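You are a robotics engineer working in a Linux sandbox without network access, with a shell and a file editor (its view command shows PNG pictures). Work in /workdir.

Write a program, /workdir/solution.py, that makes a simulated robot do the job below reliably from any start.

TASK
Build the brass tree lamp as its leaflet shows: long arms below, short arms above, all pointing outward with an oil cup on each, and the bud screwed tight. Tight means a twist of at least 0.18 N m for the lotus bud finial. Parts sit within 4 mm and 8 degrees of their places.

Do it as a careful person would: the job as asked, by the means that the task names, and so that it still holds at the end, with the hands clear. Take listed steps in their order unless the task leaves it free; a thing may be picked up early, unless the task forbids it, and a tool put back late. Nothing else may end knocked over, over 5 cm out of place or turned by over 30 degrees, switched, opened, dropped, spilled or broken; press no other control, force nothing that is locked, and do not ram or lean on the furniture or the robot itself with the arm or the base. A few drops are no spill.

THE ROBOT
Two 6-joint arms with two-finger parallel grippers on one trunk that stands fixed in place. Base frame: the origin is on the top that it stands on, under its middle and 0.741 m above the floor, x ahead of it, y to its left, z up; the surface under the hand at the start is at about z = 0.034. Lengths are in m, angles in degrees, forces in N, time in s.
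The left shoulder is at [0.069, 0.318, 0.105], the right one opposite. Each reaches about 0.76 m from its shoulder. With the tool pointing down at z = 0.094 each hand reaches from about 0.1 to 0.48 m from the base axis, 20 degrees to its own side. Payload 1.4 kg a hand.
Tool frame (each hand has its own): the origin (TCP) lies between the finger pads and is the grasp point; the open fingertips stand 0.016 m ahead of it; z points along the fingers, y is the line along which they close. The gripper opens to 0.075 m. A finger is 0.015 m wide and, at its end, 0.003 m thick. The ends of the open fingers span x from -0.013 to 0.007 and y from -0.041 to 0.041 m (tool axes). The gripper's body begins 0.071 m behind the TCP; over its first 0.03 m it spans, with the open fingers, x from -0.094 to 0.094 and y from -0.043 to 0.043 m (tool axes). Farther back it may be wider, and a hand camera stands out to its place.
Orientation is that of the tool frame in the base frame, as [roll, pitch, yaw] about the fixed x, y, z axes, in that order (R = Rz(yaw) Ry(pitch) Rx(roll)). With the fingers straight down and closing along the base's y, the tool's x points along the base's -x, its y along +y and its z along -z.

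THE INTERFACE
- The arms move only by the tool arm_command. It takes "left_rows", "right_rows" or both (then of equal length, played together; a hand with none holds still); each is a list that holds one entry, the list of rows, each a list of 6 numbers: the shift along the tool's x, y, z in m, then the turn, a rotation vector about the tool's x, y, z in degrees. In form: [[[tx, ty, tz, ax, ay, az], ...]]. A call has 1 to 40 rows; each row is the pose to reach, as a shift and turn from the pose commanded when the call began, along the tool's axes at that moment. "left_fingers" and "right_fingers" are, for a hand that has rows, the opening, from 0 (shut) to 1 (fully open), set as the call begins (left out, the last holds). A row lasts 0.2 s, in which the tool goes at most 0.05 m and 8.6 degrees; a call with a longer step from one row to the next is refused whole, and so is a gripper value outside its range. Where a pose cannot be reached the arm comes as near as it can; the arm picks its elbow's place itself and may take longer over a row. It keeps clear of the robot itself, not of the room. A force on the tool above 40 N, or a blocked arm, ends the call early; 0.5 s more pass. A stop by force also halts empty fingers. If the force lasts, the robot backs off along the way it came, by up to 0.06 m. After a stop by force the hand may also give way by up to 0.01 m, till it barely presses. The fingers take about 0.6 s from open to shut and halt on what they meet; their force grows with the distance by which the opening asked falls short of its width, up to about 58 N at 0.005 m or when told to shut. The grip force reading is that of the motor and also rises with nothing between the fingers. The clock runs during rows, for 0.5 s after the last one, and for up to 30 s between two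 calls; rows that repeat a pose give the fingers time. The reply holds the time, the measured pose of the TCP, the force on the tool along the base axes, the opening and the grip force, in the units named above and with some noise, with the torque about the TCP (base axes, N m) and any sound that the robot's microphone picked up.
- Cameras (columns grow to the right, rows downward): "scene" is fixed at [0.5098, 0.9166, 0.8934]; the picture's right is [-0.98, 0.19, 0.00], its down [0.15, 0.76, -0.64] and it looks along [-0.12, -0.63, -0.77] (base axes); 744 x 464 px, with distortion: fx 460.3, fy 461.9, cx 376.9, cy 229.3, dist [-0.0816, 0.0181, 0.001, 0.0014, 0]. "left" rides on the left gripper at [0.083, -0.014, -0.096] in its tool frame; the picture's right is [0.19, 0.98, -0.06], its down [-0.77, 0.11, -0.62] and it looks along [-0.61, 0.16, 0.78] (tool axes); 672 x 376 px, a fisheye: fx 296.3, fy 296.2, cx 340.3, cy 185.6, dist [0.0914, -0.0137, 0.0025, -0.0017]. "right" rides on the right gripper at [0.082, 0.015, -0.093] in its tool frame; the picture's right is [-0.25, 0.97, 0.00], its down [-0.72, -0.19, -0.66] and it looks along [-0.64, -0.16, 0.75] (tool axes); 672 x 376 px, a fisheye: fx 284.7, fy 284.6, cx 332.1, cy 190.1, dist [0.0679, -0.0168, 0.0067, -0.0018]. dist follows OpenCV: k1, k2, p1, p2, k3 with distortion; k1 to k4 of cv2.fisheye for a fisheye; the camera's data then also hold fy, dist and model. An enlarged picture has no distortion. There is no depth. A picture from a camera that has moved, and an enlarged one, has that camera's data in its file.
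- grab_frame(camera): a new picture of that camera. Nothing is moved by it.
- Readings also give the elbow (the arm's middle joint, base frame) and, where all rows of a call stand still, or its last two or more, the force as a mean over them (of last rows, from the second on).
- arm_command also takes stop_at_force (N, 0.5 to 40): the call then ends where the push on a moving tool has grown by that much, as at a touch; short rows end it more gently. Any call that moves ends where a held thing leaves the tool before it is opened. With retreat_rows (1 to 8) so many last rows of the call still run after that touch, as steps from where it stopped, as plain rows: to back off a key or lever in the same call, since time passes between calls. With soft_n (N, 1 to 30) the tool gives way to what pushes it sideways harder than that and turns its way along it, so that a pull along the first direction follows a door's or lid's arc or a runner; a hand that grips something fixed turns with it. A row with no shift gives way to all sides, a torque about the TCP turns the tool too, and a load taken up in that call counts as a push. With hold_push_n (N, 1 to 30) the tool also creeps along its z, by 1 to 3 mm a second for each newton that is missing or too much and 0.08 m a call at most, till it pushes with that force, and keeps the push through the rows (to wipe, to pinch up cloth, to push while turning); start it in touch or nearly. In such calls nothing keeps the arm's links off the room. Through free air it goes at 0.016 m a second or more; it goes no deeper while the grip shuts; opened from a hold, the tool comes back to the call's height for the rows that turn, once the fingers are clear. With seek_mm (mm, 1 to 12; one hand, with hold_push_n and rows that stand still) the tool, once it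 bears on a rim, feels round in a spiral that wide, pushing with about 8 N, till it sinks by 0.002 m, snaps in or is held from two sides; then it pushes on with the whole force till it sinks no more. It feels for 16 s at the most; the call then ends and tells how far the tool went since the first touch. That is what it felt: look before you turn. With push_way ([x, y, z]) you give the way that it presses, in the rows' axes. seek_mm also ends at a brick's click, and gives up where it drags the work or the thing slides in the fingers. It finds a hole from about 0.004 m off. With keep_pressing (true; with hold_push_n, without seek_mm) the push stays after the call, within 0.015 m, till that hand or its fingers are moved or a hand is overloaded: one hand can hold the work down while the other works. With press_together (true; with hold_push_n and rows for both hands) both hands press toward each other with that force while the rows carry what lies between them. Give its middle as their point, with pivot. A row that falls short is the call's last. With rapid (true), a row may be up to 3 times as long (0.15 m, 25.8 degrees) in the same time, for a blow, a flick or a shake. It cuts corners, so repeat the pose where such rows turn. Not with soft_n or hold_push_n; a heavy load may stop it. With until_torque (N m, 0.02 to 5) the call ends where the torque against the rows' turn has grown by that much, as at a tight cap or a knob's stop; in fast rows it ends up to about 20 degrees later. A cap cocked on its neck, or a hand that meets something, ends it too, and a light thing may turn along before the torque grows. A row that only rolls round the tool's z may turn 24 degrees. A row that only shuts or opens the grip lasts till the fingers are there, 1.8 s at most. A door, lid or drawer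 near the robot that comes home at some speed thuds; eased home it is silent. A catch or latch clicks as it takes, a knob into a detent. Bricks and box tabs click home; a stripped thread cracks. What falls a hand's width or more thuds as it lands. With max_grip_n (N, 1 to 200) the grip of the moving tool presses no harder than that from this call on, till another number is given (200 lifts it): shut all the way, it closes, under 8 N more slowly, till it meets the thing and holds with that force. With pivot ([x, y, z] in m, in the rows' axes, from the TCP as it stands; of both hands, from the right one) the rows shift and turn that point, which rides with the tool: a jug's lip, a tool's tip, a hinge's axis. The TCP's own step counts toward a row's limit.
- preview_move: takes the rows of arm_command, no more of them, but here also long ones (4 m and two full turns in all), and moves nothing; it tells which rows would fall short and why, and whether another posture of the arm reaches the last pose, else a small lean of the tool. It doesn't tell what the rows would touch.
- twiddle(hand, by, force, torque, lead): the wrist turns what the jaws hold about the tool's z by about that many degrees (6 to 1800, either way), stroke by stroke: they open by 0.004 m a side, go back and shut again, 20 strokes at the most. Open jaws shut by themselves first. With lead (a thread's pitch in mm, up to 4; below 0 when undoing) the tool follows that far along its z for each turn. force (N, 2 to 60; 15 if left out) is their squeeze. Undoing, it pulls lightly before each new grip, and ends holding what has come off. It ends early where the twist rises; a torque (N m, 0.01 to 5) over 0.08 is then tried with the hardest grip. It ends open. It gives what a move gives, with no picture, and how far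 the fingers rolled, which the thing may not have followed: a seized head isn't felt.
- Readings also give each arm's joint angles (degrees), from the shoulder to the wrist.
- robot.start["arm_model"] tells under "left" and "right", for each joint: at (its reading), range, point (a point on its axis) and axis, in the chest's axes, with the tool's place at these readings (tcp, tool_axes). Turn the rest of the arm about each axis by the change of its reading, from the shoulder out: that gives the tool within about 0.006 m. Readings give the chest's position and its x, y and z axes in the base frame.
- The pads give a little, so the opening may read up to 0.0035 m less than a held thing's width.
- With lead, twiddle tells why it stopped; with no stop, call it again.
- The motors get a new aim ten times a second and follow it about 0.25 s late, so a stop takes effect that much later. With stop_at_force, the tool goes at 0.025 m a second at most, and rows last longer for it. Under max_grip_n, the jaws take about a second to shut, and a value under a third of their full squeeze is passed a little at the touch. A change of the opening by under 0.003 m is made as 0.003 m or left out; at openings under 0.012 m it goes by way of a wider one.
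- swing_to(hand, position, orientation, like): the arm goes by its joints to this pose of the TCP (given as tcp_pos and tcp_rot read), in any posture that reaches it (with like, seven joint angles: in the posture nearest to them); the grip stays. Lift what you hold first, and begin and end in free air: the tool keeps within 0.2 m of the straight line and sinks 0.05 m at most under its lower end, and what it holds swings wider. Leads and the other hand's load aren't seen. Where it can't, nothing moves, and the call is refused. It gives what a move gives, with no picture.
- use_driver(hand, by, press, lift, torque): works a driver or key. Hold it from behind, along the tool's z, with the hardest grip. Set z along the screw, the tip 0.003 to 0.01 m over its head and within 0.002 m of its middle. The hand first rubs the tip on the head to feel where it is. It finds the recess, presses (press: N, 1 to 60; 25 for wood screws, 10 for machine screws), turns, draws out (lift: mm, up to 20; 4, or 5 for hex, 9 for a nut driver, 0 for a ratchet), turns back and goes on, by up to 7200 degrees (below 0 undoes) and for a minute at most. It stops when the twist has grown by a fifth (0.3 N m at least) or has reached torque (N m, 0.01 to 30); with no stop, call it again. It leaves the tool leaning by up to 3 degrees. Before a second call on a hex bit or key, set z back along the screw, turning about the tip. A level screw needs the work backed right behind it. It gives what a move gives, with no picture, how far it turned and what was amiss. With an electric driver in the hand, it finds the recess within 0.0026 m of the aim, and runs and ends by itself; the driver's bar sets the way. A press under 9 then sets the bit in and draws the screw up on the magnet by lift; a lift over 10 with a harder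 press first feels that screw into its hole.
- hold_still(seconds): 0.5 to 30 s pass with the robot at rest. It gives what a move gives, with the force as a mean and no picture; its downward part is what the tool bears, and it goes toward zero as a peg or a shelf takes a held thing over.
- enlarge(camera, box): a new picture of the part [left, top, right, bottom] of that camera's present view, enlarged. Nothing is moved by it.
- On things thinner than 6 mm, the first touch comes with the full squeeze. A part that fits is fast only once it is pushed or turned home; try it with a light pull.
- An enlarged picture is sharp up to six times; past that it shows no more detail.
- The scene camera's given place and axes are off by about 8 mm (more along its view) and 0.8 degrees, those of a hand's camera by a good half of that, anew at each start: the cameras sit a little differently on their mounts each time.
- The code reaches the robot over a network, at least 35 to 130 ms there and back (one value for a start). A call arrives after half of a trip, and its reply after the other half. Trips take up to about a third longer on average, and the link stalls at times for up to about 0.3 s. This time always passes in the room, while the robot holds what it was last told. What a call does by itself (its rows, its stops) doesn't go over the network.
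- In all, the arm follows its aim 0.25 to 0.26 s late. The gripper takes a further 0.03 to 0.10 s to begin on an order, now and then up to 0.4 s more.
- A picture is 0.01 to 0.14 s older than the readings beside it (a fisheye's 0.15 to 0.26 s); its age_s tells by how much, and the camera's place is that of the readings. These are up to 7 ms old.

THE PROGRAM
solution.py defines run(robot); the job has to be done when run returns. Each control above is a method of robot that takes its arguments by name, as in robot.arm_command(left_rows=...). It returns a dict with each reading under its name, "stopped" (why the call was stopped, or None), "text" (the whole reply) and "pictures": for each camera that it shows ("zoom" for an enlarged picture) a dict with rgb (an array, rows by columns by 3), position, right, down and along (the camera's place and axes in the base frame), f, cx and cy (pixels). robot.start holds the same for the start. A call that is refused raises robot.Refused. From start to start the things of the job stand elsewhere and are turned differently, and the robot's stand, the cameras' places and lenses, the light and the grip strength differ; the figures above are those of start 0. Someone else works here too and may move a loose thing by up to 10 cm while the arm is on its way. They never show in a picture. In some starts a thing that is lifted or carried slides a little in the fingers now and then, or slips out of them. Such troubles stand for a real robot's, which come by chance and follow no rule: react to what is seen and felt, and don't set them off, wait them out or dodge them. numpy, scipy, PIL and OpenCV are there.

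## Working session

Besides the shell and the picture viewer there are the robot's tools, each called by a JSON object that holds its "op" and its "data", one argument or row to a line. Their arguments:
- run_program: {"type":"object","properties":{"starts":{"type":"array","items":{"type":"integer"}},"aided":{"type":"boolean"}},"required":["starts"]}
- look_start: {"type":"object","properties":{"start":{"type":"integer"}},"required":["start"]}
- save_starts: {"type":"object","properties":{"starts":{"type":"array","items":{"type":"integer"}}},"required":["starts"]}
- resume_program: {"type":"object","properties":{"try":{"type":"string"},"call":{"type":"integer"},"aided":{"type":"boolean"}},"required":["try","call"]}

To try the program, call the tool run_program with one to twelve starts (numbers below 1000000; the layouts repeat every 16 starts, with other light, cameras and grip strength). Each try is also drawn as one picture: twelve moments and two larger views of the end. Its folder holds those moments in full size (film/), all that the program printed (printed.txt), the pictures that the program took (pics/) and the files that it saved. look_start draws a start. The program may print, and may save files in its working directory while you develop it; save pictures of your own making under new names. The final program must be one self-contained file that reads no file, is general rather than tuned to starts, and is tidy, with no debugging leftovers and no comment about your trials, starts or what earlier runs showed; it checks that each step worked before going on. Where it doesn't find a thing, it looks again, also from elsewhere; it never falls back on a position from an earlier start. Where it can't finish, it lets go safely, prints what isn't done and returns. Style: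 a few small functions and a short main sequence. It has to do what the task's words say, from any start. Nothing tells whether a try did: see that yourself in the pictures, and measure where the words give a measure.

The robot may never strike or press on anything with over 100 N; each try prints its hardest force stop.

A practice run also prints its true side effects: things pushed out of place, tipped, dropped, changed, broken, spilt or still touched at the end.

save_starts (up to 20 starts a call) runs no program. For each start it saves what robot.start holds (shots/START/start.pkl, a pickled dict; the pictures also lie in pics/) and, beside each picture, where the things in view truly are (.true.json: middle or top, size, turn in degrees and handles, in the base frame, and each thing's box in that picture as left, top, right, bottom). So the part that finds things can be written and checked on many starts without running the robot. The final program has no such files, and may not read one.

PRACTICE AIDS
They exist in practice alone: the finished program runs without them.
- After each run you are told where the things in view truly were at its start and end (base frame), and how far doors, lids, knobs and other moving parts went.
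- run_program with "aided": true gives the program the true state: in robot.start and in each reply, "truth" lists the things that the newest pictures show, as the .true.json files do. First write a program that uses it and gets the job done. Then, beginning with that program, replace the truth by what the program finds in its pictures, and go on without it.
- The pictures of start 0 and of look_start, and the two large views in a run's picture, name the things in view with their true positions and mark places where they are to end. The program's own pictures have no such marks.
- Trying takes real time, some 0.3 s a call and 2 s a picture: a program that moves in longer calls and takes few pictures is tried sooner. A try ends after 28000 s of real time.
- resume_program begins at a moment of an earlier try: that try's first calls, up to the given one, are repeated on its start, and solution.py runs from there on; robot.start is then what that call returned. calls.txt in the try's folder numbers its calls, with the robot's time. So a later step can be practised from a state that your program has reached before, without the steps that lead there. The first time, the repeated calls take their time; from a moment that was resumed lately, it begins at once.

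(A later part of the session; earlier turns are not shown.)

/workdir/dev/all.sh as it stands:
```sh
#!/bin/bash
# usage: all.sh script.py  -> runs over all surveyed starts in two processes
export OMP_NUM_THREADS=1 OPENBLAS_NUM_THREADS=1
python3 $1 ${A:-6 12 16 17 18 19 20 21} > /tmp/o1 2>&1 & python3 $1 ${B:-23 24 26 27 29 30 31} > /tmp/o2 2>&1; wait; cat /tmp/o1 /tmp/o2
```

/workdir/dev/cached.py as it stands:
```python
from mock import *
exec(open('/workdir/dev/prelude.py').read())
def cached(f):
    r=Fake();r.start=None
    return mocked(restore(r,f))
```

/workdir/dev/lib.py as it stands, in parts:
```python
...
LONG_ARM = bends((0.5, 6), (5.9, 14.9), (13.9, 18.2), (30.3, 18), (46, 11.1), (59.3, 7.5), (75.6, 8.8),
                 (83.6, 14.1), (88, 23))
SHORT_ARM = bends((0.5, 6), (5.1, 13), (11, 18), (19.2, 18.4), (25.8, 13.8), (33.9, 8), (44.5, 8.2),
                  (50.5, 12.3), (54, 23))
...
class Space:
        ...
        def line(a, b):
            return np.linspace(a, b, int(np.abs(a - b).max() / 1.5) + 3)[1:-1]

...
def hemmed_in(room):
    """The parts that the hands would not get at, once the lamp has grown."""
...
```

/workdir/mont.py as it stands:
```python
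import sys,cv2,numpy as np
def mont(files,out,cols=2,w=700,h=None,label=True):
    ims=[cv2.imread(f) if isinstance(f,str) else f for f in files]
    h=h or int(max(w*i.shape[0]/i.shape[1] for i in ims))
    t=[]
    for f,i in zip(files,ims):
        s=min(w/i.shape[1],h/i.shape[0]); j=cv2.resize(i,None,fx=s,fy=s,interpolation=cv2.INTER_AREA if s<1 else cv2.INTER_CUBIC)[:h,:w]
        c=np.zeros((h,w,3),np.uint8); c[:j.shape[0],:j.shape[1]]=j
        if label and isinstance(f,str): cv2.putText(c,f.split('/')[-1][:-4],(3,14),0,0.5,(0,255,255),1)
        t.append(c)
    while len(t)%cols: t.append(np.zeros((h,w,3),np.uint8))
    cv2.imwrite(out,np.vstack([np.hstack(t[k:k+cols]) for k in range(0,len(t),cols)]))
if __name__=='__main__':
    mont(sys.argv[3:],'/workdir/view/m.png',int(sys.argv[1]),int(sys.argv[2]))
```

```bash
cd /workdir/dev; export OMP_NUM_THREADS=1 OPENBLAS_NUM_THREADS=1; cat > maps.py <<'E'
from cached import *
def draw(room,marks=(),k=560,label=''):
    im=np.full((int(1.0*k),int(1.5*k),3),255,np.uint8)
    px=lambda p:np.stack([(.78-p[...,1])*k,(.9-p[...,0])*k],-1).astype(np.int32)
    a=np.cross(Z,room.ahead);cv2.line(im,*[tuple(map(int,px(room.ahead*room.edge+s*a))) for s in(-2,2)],(150,100,0),2)
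    for h in room.hands:
        c=tuple(map(int,px(h.stand[:3,3])));cv2.circle(im,c,int(.066*k),(0,0,0),1);cv2.circle(im,c,int(.7*k),(200,200,200),1)
    for i,t in enumerate(room.things):
        col=(255,0,0) if t in marks else (190,190,150) if 'block' in t.kind else (0,0,200) if t in room.lamp else (0,130,0)
        u=px(t.skin).clip(0,np.array(im.shape[1::-1])-1);im[u[:,1],u[:,0]]=col
    for i,t in enumerate(room.things):
        if t in marks: cv2.putText(im,'%d:%.3f'%(i,min(norm((t.centre-h.stand[:3,3])[:2]) for h in room.hands)),tuple(map(int,px(t.centre)+[8,-8])),0,.5,(0,0,0),1)
    cv2.putText(im,label,(5,30),0,1,(0,0,0),2);return im
if __name__=='__main__':
    for f in sys.argv[1:]:
        room=cached(f);cv2.imwrite(f'/tmp/map{int(f):02d}.png',draw(room,hemmed_in(room),label=f)[...,::-1])
E
./all.sh maps.py; python3 ../mont.py 4 500 /tmp/map??.png; python3 - <<'E'
from lib import *
for c in (LONG_ARM,SHORT_ARM):
    t=np.arange(.1,.92,.05);print(np.c_[t,c(t)[:,0],1/(np.cross(c(t,1),c(t,2))[:,1]/norm(c(t,1),axis=1)**3)].round(2).tolist())
E
```

```text
[[0.1, 4.93, 15.17], [0.15, 6.97, 7.91], [0.2, 9.74, 14.44], [0.25, 13.9, 55.04], [0.3, 19.81, 49.67], [0.35, 26.75, 34.66], [0.4, 33.75, 37.93], [0.45, 40.22, 120.18], [0.5, 46.0, -61.17], [0.55, 51.13, -30.32], [0.6, 56.36, -33.59], [0.65, 62.56, -62.85], [0.7, 69.45, -61.66], [0.75, 75.6, -25.72], [0.8, 79.89, -11.8], [0.85, 82.62, -10.57], [0.9, 84.44, -26.12]]
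[[0.1, 4.17, 48.67], [0.15, 6.09, 20.16], [0.2, 8.3, 12.3], [0.25, 11.0, 10.53], [0.3, 14.24, 13.75], [0.35, 17.62, 11.98], [0.4, 20.65, 10.37], [0.45, 23.25, 20.28], [0.5, 25.8, 145.02], [0.55, 28.63, -27.64], [0.6, 31.97, -13.17], [0.65, 36.01, -15.14], [0.7, 40.46, -24.03], [0.75, 44.5, -22.66], [0.8, 47.52, -8.71], [0.85, 49.66, -7.81], [0.9, 51.24, -17.53]]
```

View /workdir/view/m.png

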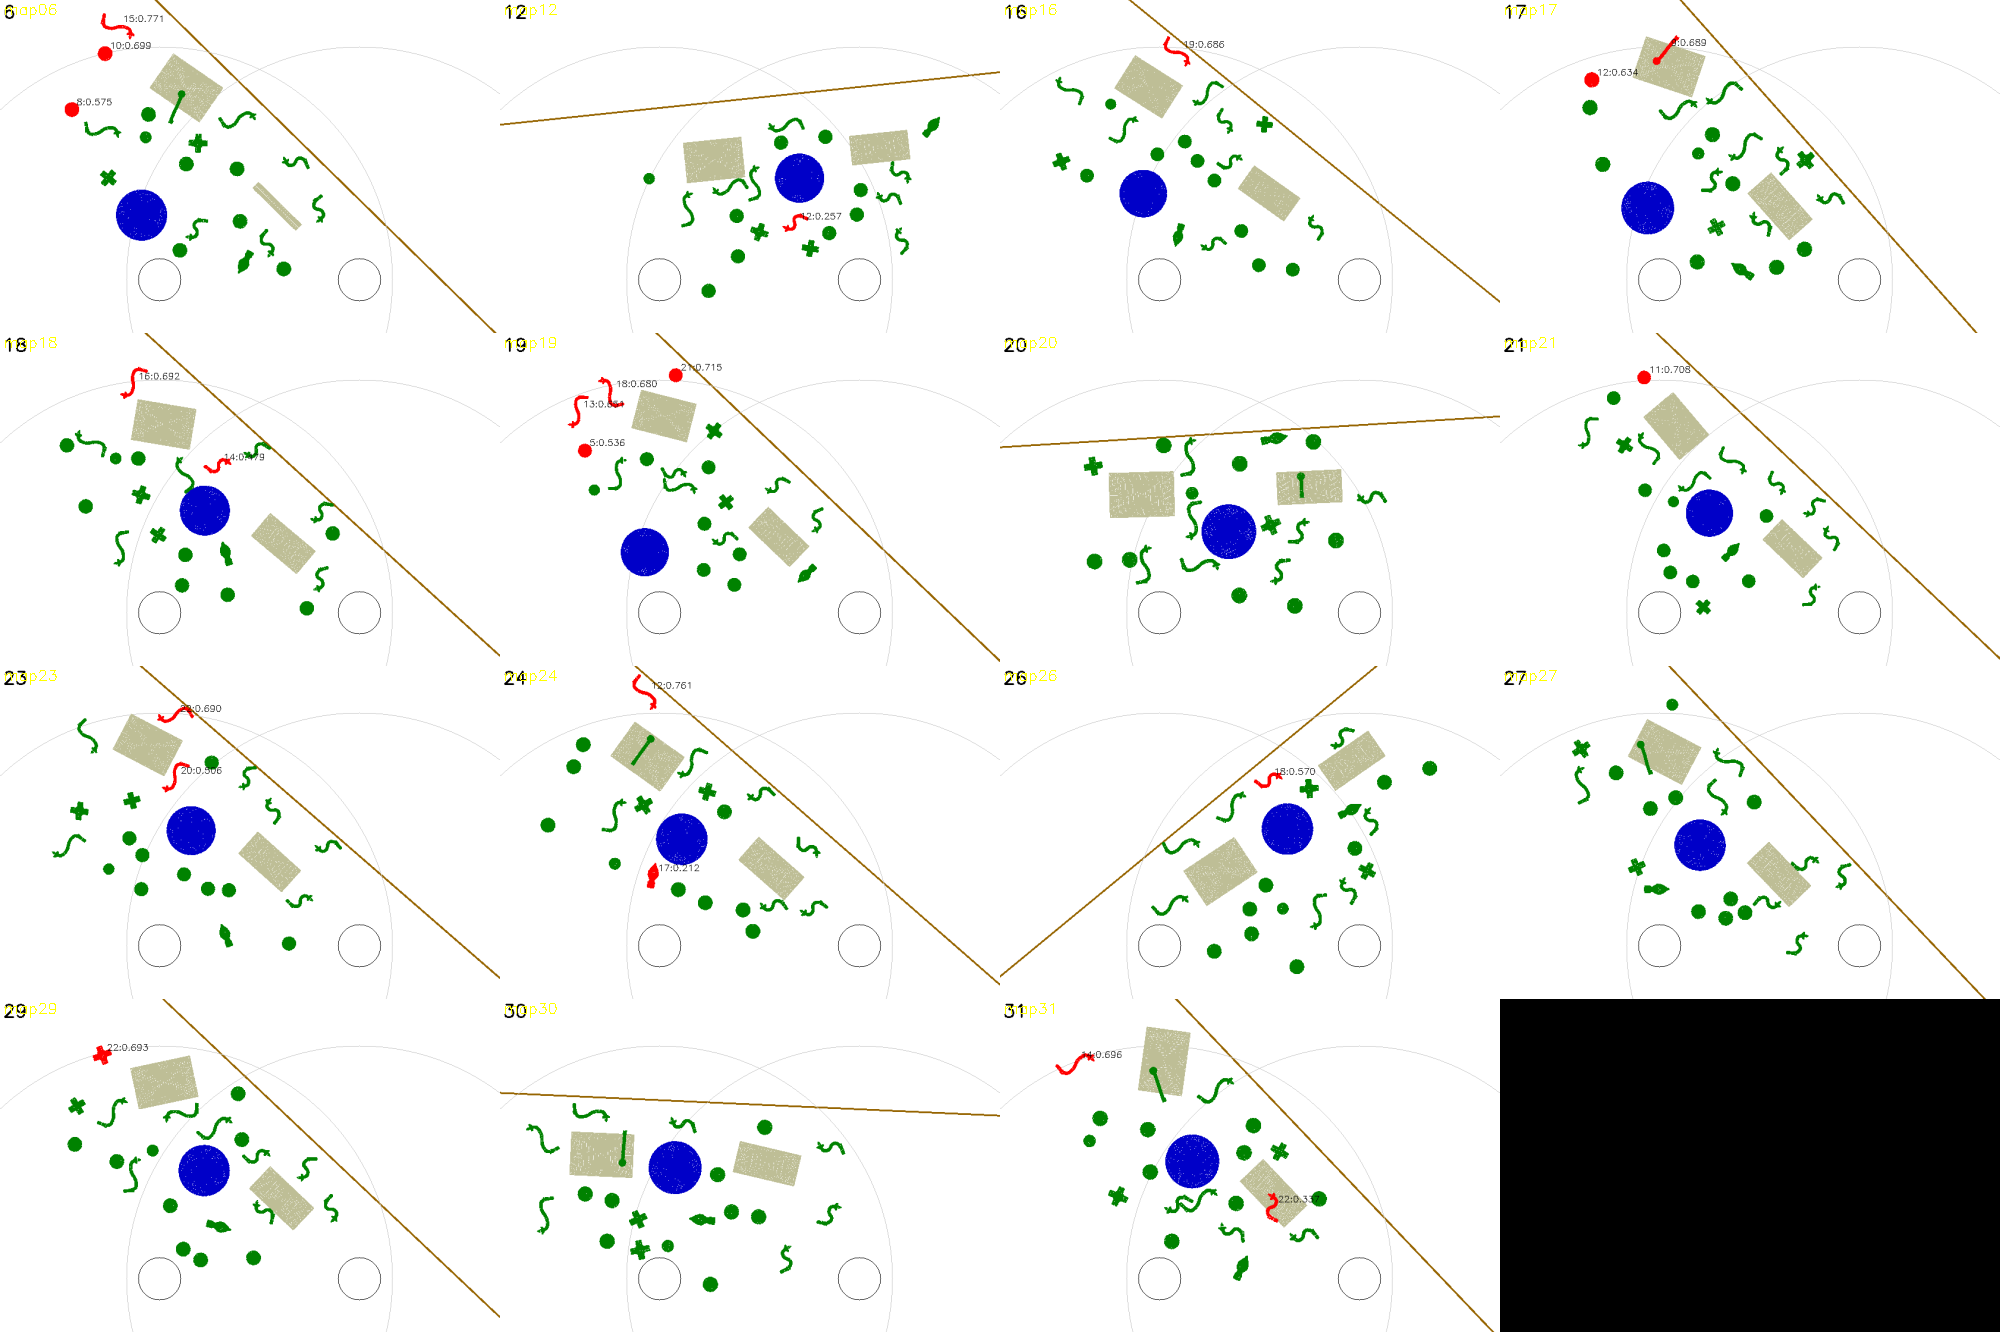

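```bash
cd /workdir && wc -l src/* && cat src/10_geometry.py src/20_arm.py
```

```text
   78 src/10_geometry.py
  277 src/20_arm.py
  154 src/30_view.py
  107 src/40_calibrate.py
  143 src/50_shapes.py
  141 src/55_fit.py
  136 src/58_find.py
  133 src/60_room.py
   83 src/70_survey.py
   57 src/75_sight.py
  159 src/80_plan.py
  163 src/85_handle.py
   91 src/87_clear.py
   73 src/88_screw.py
  141 src/90_main.py
 1936 total
"""Builds the brass tree lamp. Lengths are in metres and angles in degrees, unless noted."""
from collections import Counter, namedtuple
from contextlib import suppress
from copy import copy
from functools import cache, cached_property
from itertools import combinations, product
from operator import itemgetter

import cv2
import numpy as np
from numpy.linalg import inv, norm
from scipy import ndimage, sparse
from scipy.interpolate import CubicSpline
from scipy.linalg import block_diag
from scipy.sparse.csgraph import dijkstra
from scipy.spatial import ConvexHull, cKDTree
from scipy.spatial.distance import cdist
from scipy.spatial.transform import Rotation

X, Y, Z = np.eye(3)
MM = 0.001
RNG = np.random.default_rng(0)
first = itemgetter(0)


class Setback(Exception):
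    """A step did not work out; it may be tried again from a fresh look."""


# ---------------------------------------------------------------- poses (4 x 4, any batch shape)

def screw(v):
    """The pose made of the shift v[:3] and the rotation vector v[3:]."""
    v = np.asarray(v, float)
    T = shift(v[..., :3])
    R = Rotation.from_rotvec(v[..., 3:].reshape(-1, 3), degrees=True).as_matrix()
    T[..., :3, :3] = R.reshape(v.shape[:-1] + (3, 3))
    return T


def unscrew(T):
    v = Rotation.from_matrix(T[..., :3, :3].reshape(-1, 3, 3)).as_rotvec(degrees=True)
    return np.concatenate([T[..., :3, 3], v.reshape(T.shape[:-2] + (3,))], -1)


def shift(p):
    T = np.tile(np.eye(4), np.shape(p)[:-1] + (1, 1))
    T[..., :3, 3] = p
    return T


def turn(axis, angle):
    a = np.radians(angle)[..., None, None]
    K = np.zeros((4, 4))
    K[:3, :3] = np.cross(np.eye(3), axis)
    return np.eye(4) + np.sin(a) * K + (1 - np.cos(a)) * (K @ K)


def apply(T, points):
    return points @ np.swapaxes(T[..., :3, :3], -1, -2) + T[..., None, :3, 3]


def unit(v):
    return v / (norm(v, axis=-1, keepdims=True) + 1e-12)


def between(A, B, count):
    """Poses along the straight line from A (left out) to B."""
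    return A @ screw(np.outer(np.arange(1, count + 1) / count, unscrew(inv(A) @ B)))


def grid(*axes):
    return np.stack(np.meshgrid(*axes, indexing="ij"), -1)


def thin(points, step):
    """One of the points for each cube of that size."""
    return points[np.unique(np.round(points / step) @ [1, 1e4, 1e8], return_index=True)[1]]
# ---------------------------------------------------------------- the arms

LINKS = [((0, 0, 0.105), Z), ((0.02, 0, 0), Y), ((0, 0, 0.264), Y),
         ((0.245, 0, 0.06), Y), ((0.074, 0, 0), Z), ((0, 0, 0), X)]
FLANGE = shift([0.1663, 0, -0.044]) @ turn(Y, 90)
LIMITS = np.array([[-145, -88, -71, -88, -88, -118], [145, 118, 85, 88, 88, 118]])
MASSES = [(1, 1.47, (0, 0, 0.132)), (2, 0.98, (0.12, 0, 0.054)), (3, 0.47, (0.06, 0, 0.055)),
          (4, 0.4, (0.035, 0, 0)), (6, 0.7, (-0.04, 0, -0.1))]
WIDEST, FINGERTIP = 0.075, 0.016
FRICTION = np.array([0.2, 0.55, -0.7, 0.55, 0.55, 0.55])

# How an arm may differ from its readings: a rigid move, joint zeros, flex per N m, camera bracket.
ERROR_MEAN = np.r_[np.zeros(12), 0, 0.05, 0.055, 0.33, 0.57, 0, np.zeros(6)]
ERROR_SPREAD = np.r_[[15 * MM] * 3, 1.5, 1.5, 0.7, 0.7, 1, 1, 3, 3, 3, 1e-3, 0.02, 0.02, 0.05, 0.1, 1e-3,
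                     4 * MM, 4 * MM, 8 * MM, [0.45] * 3]


def link_frames(stand, q):
    """The frames of the six links and of the tool."""
    frames = [stand]
    for i, (offset, axis) in enumerate(LINKS):
        frames.append(frames[-1] @ shift(offset) @ turn(axis, q[..., i]))
    return frames[1:] + [frames[-1] @ FLANGE]


def joint_angles(stand, T):
    """Inverse kinematics. A pose beyond reach gives an elbow angle outside LIMITS."""
    T = inv(stand) @ T @ inv(FLANGE)
    heading = np.degrees(np.arctan2(T[..., 1, 3], T[..., 0, 3]))
    T = turn(Z, -heading) @ T
    pitch = np.arctan2(-T[..., 2, 0], T[..., 0, 0])
    out = T[..., 0, 3] - 0.02 - 0.074 * np.cos(pitch)
    up = T[..., 2, 3] - 0.105 + 0.074 * np.sin(pitch)
    upper, fore = 0.264, np.hypot(0.245, 0.06)
    bend = np.arccos(np.clip((out**2 + up**2 - upper**2 - fore**2) / (2 * upper * fore), -1, 1))
    shoulder = np.arctan2(out, up) - np.arctan2(fore * np.sin(bend), upper + fore * np.cos(bend))
    elbow = bend - np.arctan2(0.245, 0.06)
    W = turn(Y, -np.degrees(pitch)) @ T
    rest = [shoulder, elbow, pitch - shoulder - elbow,
            np.arctan2(W[..., 1, 0], W[..., 0, 0]), np.arctan2(W[..., 2, 1], W[..., 2, 2])]
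    return np.stack([heading, *np.degrees(rest)], -1)


def gravity_torques(frames):
    torques = np.zeros(frames[0].shape[:-2] + (6,))
    for link, mass, centre in MASSES:
        for i, (_, axis) in enumerate(LINKS[:link + 1]):
            lever = (frames[link] @ [*centre, 1] - frames[i][..., 3])[..., :3]
            moment = np.cross(lever, -9.81 * mass * Z)
            torques[..., i] += (moment * (frames[i][..., :3, :3] @ axis)).sum(-1)
    return torques


def balls(start, end, radius, spacing=1.2):
    """A row of balls (x, y, z, radius), given in mm."""
    count = int(np.ceil(norm(np.subtract(end, start)) / (spacing * radius))) + 1
    return np.c_[np.linspace(start, end, count), np.full(count, radius)] * MM


def moved(T, spheres):
    centres = apply(T, spheres[..., :3])
    return np.concatenate([centres, np.broadcast_to(spheres[..., 3:], centres.shape[:-1] + (1,))], -1)


def finger_balls():
    rows, z = [], 14.3
    while z > -72:
        radius = np.interp(z, [-66, -12, 14.3], [14, 3.6, 1.7])
        heel = np.interp(z, [-66, -43, 16], [-94, -55, -5])
        rows.append(balls((5.5 - radius, radius, z), (heel + radius, radius, z), radius, 1.6))
        z -= 1.7 * radius
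    return np.vstack(rows)


FINGER = finger_balls()
PALM = np.vstack([balls((-78, y, -88), (-8, y, -88), 20) for y in (-28, 0, 28)]
                 + [balls((-44, 0, -120), (-44, 0, -175), 36)])
LIMBS = {1: balls((0, 0, 70), (0, 0, 264), 47), 2: balls((55, 0, 55), (245, 0, 60), 41),
         3: balls((74, 0, 62), (74, 0, 62), 42)}
POLE = np.vstack([balls((0, 0, 10), (0, 0, 60), 66), balls((0, 0, 50), (-200, 0, 600), 58)])


class Hand:
    """One arm with its gripper and camera. Poses and joint angles are the true ones, as far as
    the errors of its readings are known."""

    def __init__(self, robot, name):
        self.robot, self.name, self.reply = robot, name, robot.start
        self.stand = shift([0.06, 0.3 if name == "left" else -0.3, 0])
        self.lens = robot.start["pictures"][name]
        self.bracket = inv(self.reading) @ camera_pose(self.lens)
        self.set_errors(ERROR_MEAN)
        self.forget_aim()
        self.opening = self.read("opening")
        self.mate = self.load = self.grip = None
        back = (self.bracket @ [0, 0, -0.014, 1])[:3] / MM
        self.palm = np.vstack([PALM, balls(back, back, 21), balls(back, (-15, 0, -135), 11)])
        self.base = moved(self.stand, np.vstack(
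            [balls((0, 0, 30), (0, 0, 105), 66)]
            + [balls((x, -95, -6), (x, 95, -6), 18) for x in (-26, 0, 26)]))

    def set_errors(self, errors):
        self.errors = errors
        self.mount = self.bracket @ screw(errors[18:])

    def read(self, name):
        return np.array(self.reply[f"{self.name}_{name}"])

    @property
    def reading(self):
        T = shift(self.read("tcp_pos"))
        T[:3, :3] = Rotation.from_euler("xyz", self.read("tcp_rot"), degrees=True).as_matrix()
        return T

    @property
    def pose(self):
        return self.true_pose(self.reading)

    @property
    def q(self):
        return self.joints(self.pose)

    def tool(self, q):
        return link_frames(self.stand, np.asarray(q, float))[-1]

    def joints(self, T):
        return joint_angles(self.stand, T)

    def bend(self, q):
        """How far the joints truly are from these readings. The rigid part fades at full stretch."""
        frames = link_frames(np.eye(4), q)
        axes = np.stack([T[..., :3, :3] @ axis for T, (_, axis) in zip(frames, LINKS)], -1)
        origins = np.stack([T[..., :3, 3] for T in frames[:6]], -1)
        moves = np.concatenate([np.radians(np.cross(origins, axes, axis=-2)), axes], -2)
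        rigid = inv(moves + 1e-9 * np.eye(6)) @ self.errors[:6]
        rigid /= np.abs(rigid / 8.6).max(-1, keepdims=True).clip(1)
        return rigid + self.errors[6:12] + self.errors[12:18] * gravity_torques(frames)

    def unbent(self, q, rounds=5):
        read = q
        for _ in range(rounds):
            read = (q - self.bend(read)).clip(LIMITS[0] - 4)
        return read

    def true_pose(self, reading):
        q = self.joints(reading)
        return self.tool(q + self.bend(q))

    def slack(self, q):
        """Degrees left to the nearest joint limit, or to the wrist standing over the shoulder."""
        a, b, c = np.moveaxis(np.radians(np.cumsum(q[..., 1:4], -1)), -1, 0)
        wrist = 0.02 + 0.264 * np.sin(a) + 0.245 * np.cos(b) + 0.06 * np.sin(b) + 0.074 * np.cos(c)
        left = np.minimum(np.minimum(q - LIMITS[0], LIMITS[1] - q).min(-1), (wrist - 0.05) * 200)
        read = self.unbent(q[left > 0], 1)
        left[left > 0] = np.minimum(left[left > 0], np.minimum(read - LIMITS[0], LIMITS[1] - read).min(-1))
        return left

    def gripper(self, opening):
        """The balls that cover fingers, palm and camera, in the tool frame."""
        finger = FINGER + [0, opening / 2, 0, 0]
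        return np.vstack([finger, finger * [1, -1, 1, 1], self.palm])

    def carried(self):
        """The balls that cover what it holds, in the tool frame."""
        return self.load and moved(inv(self.grip), self.load.shape.balls)

    def body(self, q, opening, load=None):
        """The balls that cover the gripper, a load and the arm."""
        frames = link_frames(self.stand, q)
        front = self.gripper(opening) if load is None else np.vstack([self.gripper(opening), load])
        return np.concatenate([moved(frames[-1], front)]
                              + [moved(frames[i], limb) for i, limb in LIMBS.items()], -2)

    def bulk(self, q=None):
        """What the other arm has to keep out of: only fingers and load may be approached closely."""
        body = self.body(self.q if q is None else q, self.opening, self.carried())
        body[..., 3] += 0.02 * (body[..., 3] > 0.015)
        return body.reshape(-1, 4)

    def play(self, poses, **options):
        """Run through the poses, one a row."""
        aims = self.tool(self.unbent(self.joints(np.array(poses))) + self.trim)
        self.goal = poses[-1]
        for i in range(0, len(aims), 20):
            self.command(aims[i:i + 20], **options)

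    def command(self, aims, **options):
        rows = unscrew(inv(self.aim) @ aims)
        self.reply = self.robot.arm_command(**{f"{self.name}_rows": [rows.tolist()]}, **options)
        self.mate.reply, self.aim = self.reply, aims[-1]
        if stopped := self.reply["stopped"] or "out of reach" in self.reply["text"]:
            self.forget_aim()
        if thing := self.load:
            thing.pose = self.pose @ inv(self.grip)
            if self.read("opening") < 0.4 * self.opening or "left the tool" in self.reply["text"]:
                self.load, thing.lost = None, True
                raise Setback(f"the {thing.kind} slipped from the fingers")
        if stopped and "torque grew" not in self.reply["text"]:
            raise Setback(f"the {self.name} arm was stopped: {self.reply['stopped'] or 'out of reach'}")

    def forget_aim(self):
        self.goal, self.aim, self.trim, self.aim_known = self.pose, self.reading, np.zeros(6), False

    def anchor(self):
        """Rows count from the last aim, which a stop leaves unknown: set it anew, in free air."""
        if not self.aim_known:
            self.forget_aim()
            self.reply = self.robot.swing_to(
                hand=self.name, position=self.read("tcp_pos").tolist(),
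                orientation=self.read("tcp_rot").tolist(), like=self.read("joint angles").tolist())
            self.aim_known = True

    def sweep(self, goal):
        """Turn all joints evenly to the goal, in rows as long as they may be, and ease in."""
        q = np.linspace(self.joints(self.goal), goal, 200)
        steps = unscrew(inv(self.tool(q[:-1])) @ self.tool(q[1:]))
        effort = np.maximum(norm(steps[:, :3], axis=1) / 0.046, norm(steps[:, 3:], axis=1) / 8)
        total = np.r_[0, np.cumsum(np.maximum(effort, np.abs(q[1] - q[0]).max() / 14))]
        marks = np.linspace(0, total[-1], int(total[-1]) + 2)[1:]
        marks = np.r_[marks[:-1], total[-1] - marks[0] * np.array([0.3, 0, 0])]
        self.play(self.tool(np.stack([np.interp(marks, total, a) for a in q.T], -1)))

    def follow(self, route):
        self.anchor()
        for goal in route:
            self.sweep(goal)

    def glide(self, *goals, tremble=True):
        """Go straight from goal to goal, and shake off the joints' friction with a fading tremble."""
        poses = [self.goal]
        for goal in goals:
            move = unscrew(inv(poses[-1]) @ goal)
            poses += [*between(poses[-1], goal, int(max(norm(move[:3]) / 0.01, norm(move[3:]) / 5)) + 1)]
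        swings = np.linspace(1, 0, 8) * (-1)**np.arange(8) if tremble else [0]
        self.play([*poses[1:], *self.tool(self.joints(poses[-1]) + np.outer(swings, FRICTION))])

    def settle(self, goal):
        """Glide to a goal in free air, and make up for the sag under the load."""
        for gain in (0.9, 0.6, 0.4, 0.3):
            self.glide(goal)
            if not 0.8 * MM < norm((self.pose - goal)[:3, 3]) < 0.01:
                break
            self.trim = self.trim + gain * (self.joints(goal) - self.q)

    def relax(self):
        """Stop pushing."""
        self.trim = np.zeros(6)
        self.play([self.pose])

    def set_fingers(self, opening, **options):
        self.command(np.array([self.aim]), **{f"{self.name}_fingers": min(opening / WIDEST, 1)},
                     **options)
        self.opening = float(self.read("opening"))

    def enlarge(self, box):
        return self.robot.enlarge(camera=self.name, box=[int(v) for v in box])["pictures"]["zoom"]

    def look(self, points):
        """A picture enlarged round the points."""
        height, width = self.lens["rgb"].shape[:2]
        rays = unit(apply(inv(self.pose @ self.mount), points))
        angle = np.arccos(rays[:, 2:])
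        pixels = (unit(rays[:, :2]) * angle * (1 + self.lens["dist"][0] * angle**2)
                  * self.lens["f"] + [self.lens["cx"], self.lens["cy"]])
        half = np.clip(np.ptp(pixels, axis=0).max() / 2 + 18, 45, 150)
        centre = np.clip((pixels.min(0) + pixels.max(0)) / 2, half, [width - half, height - half])
        return View(self, self.enlarge([*centre - half, *centre + half]))

    def look_round(self):
        """All that the camera sees beyond the fingers, pieced together from enlarged pictures."""
        wide = dict(rgb=np.zeros((600, 1400, 3), np.uint8), f=480, cx=700, cy=460)
        for left in (50, 382, 216):
            tile = self.enlarge([left, 0, left + 240, 240])
            k = wide["f"] / tile["f"]
            M = np.array([[k, 0, wide["cx"] - k * tile["cx"]], [0, k, wide["cy"] - k * tile["cy"]]])
            cv2.warpAffine(tile["rgb"], M, (1400, 600), wide["rgb"], borderMode=cv2.BORDER_TRANSPARENT)
        return View(self, {**tile, **wide})
```

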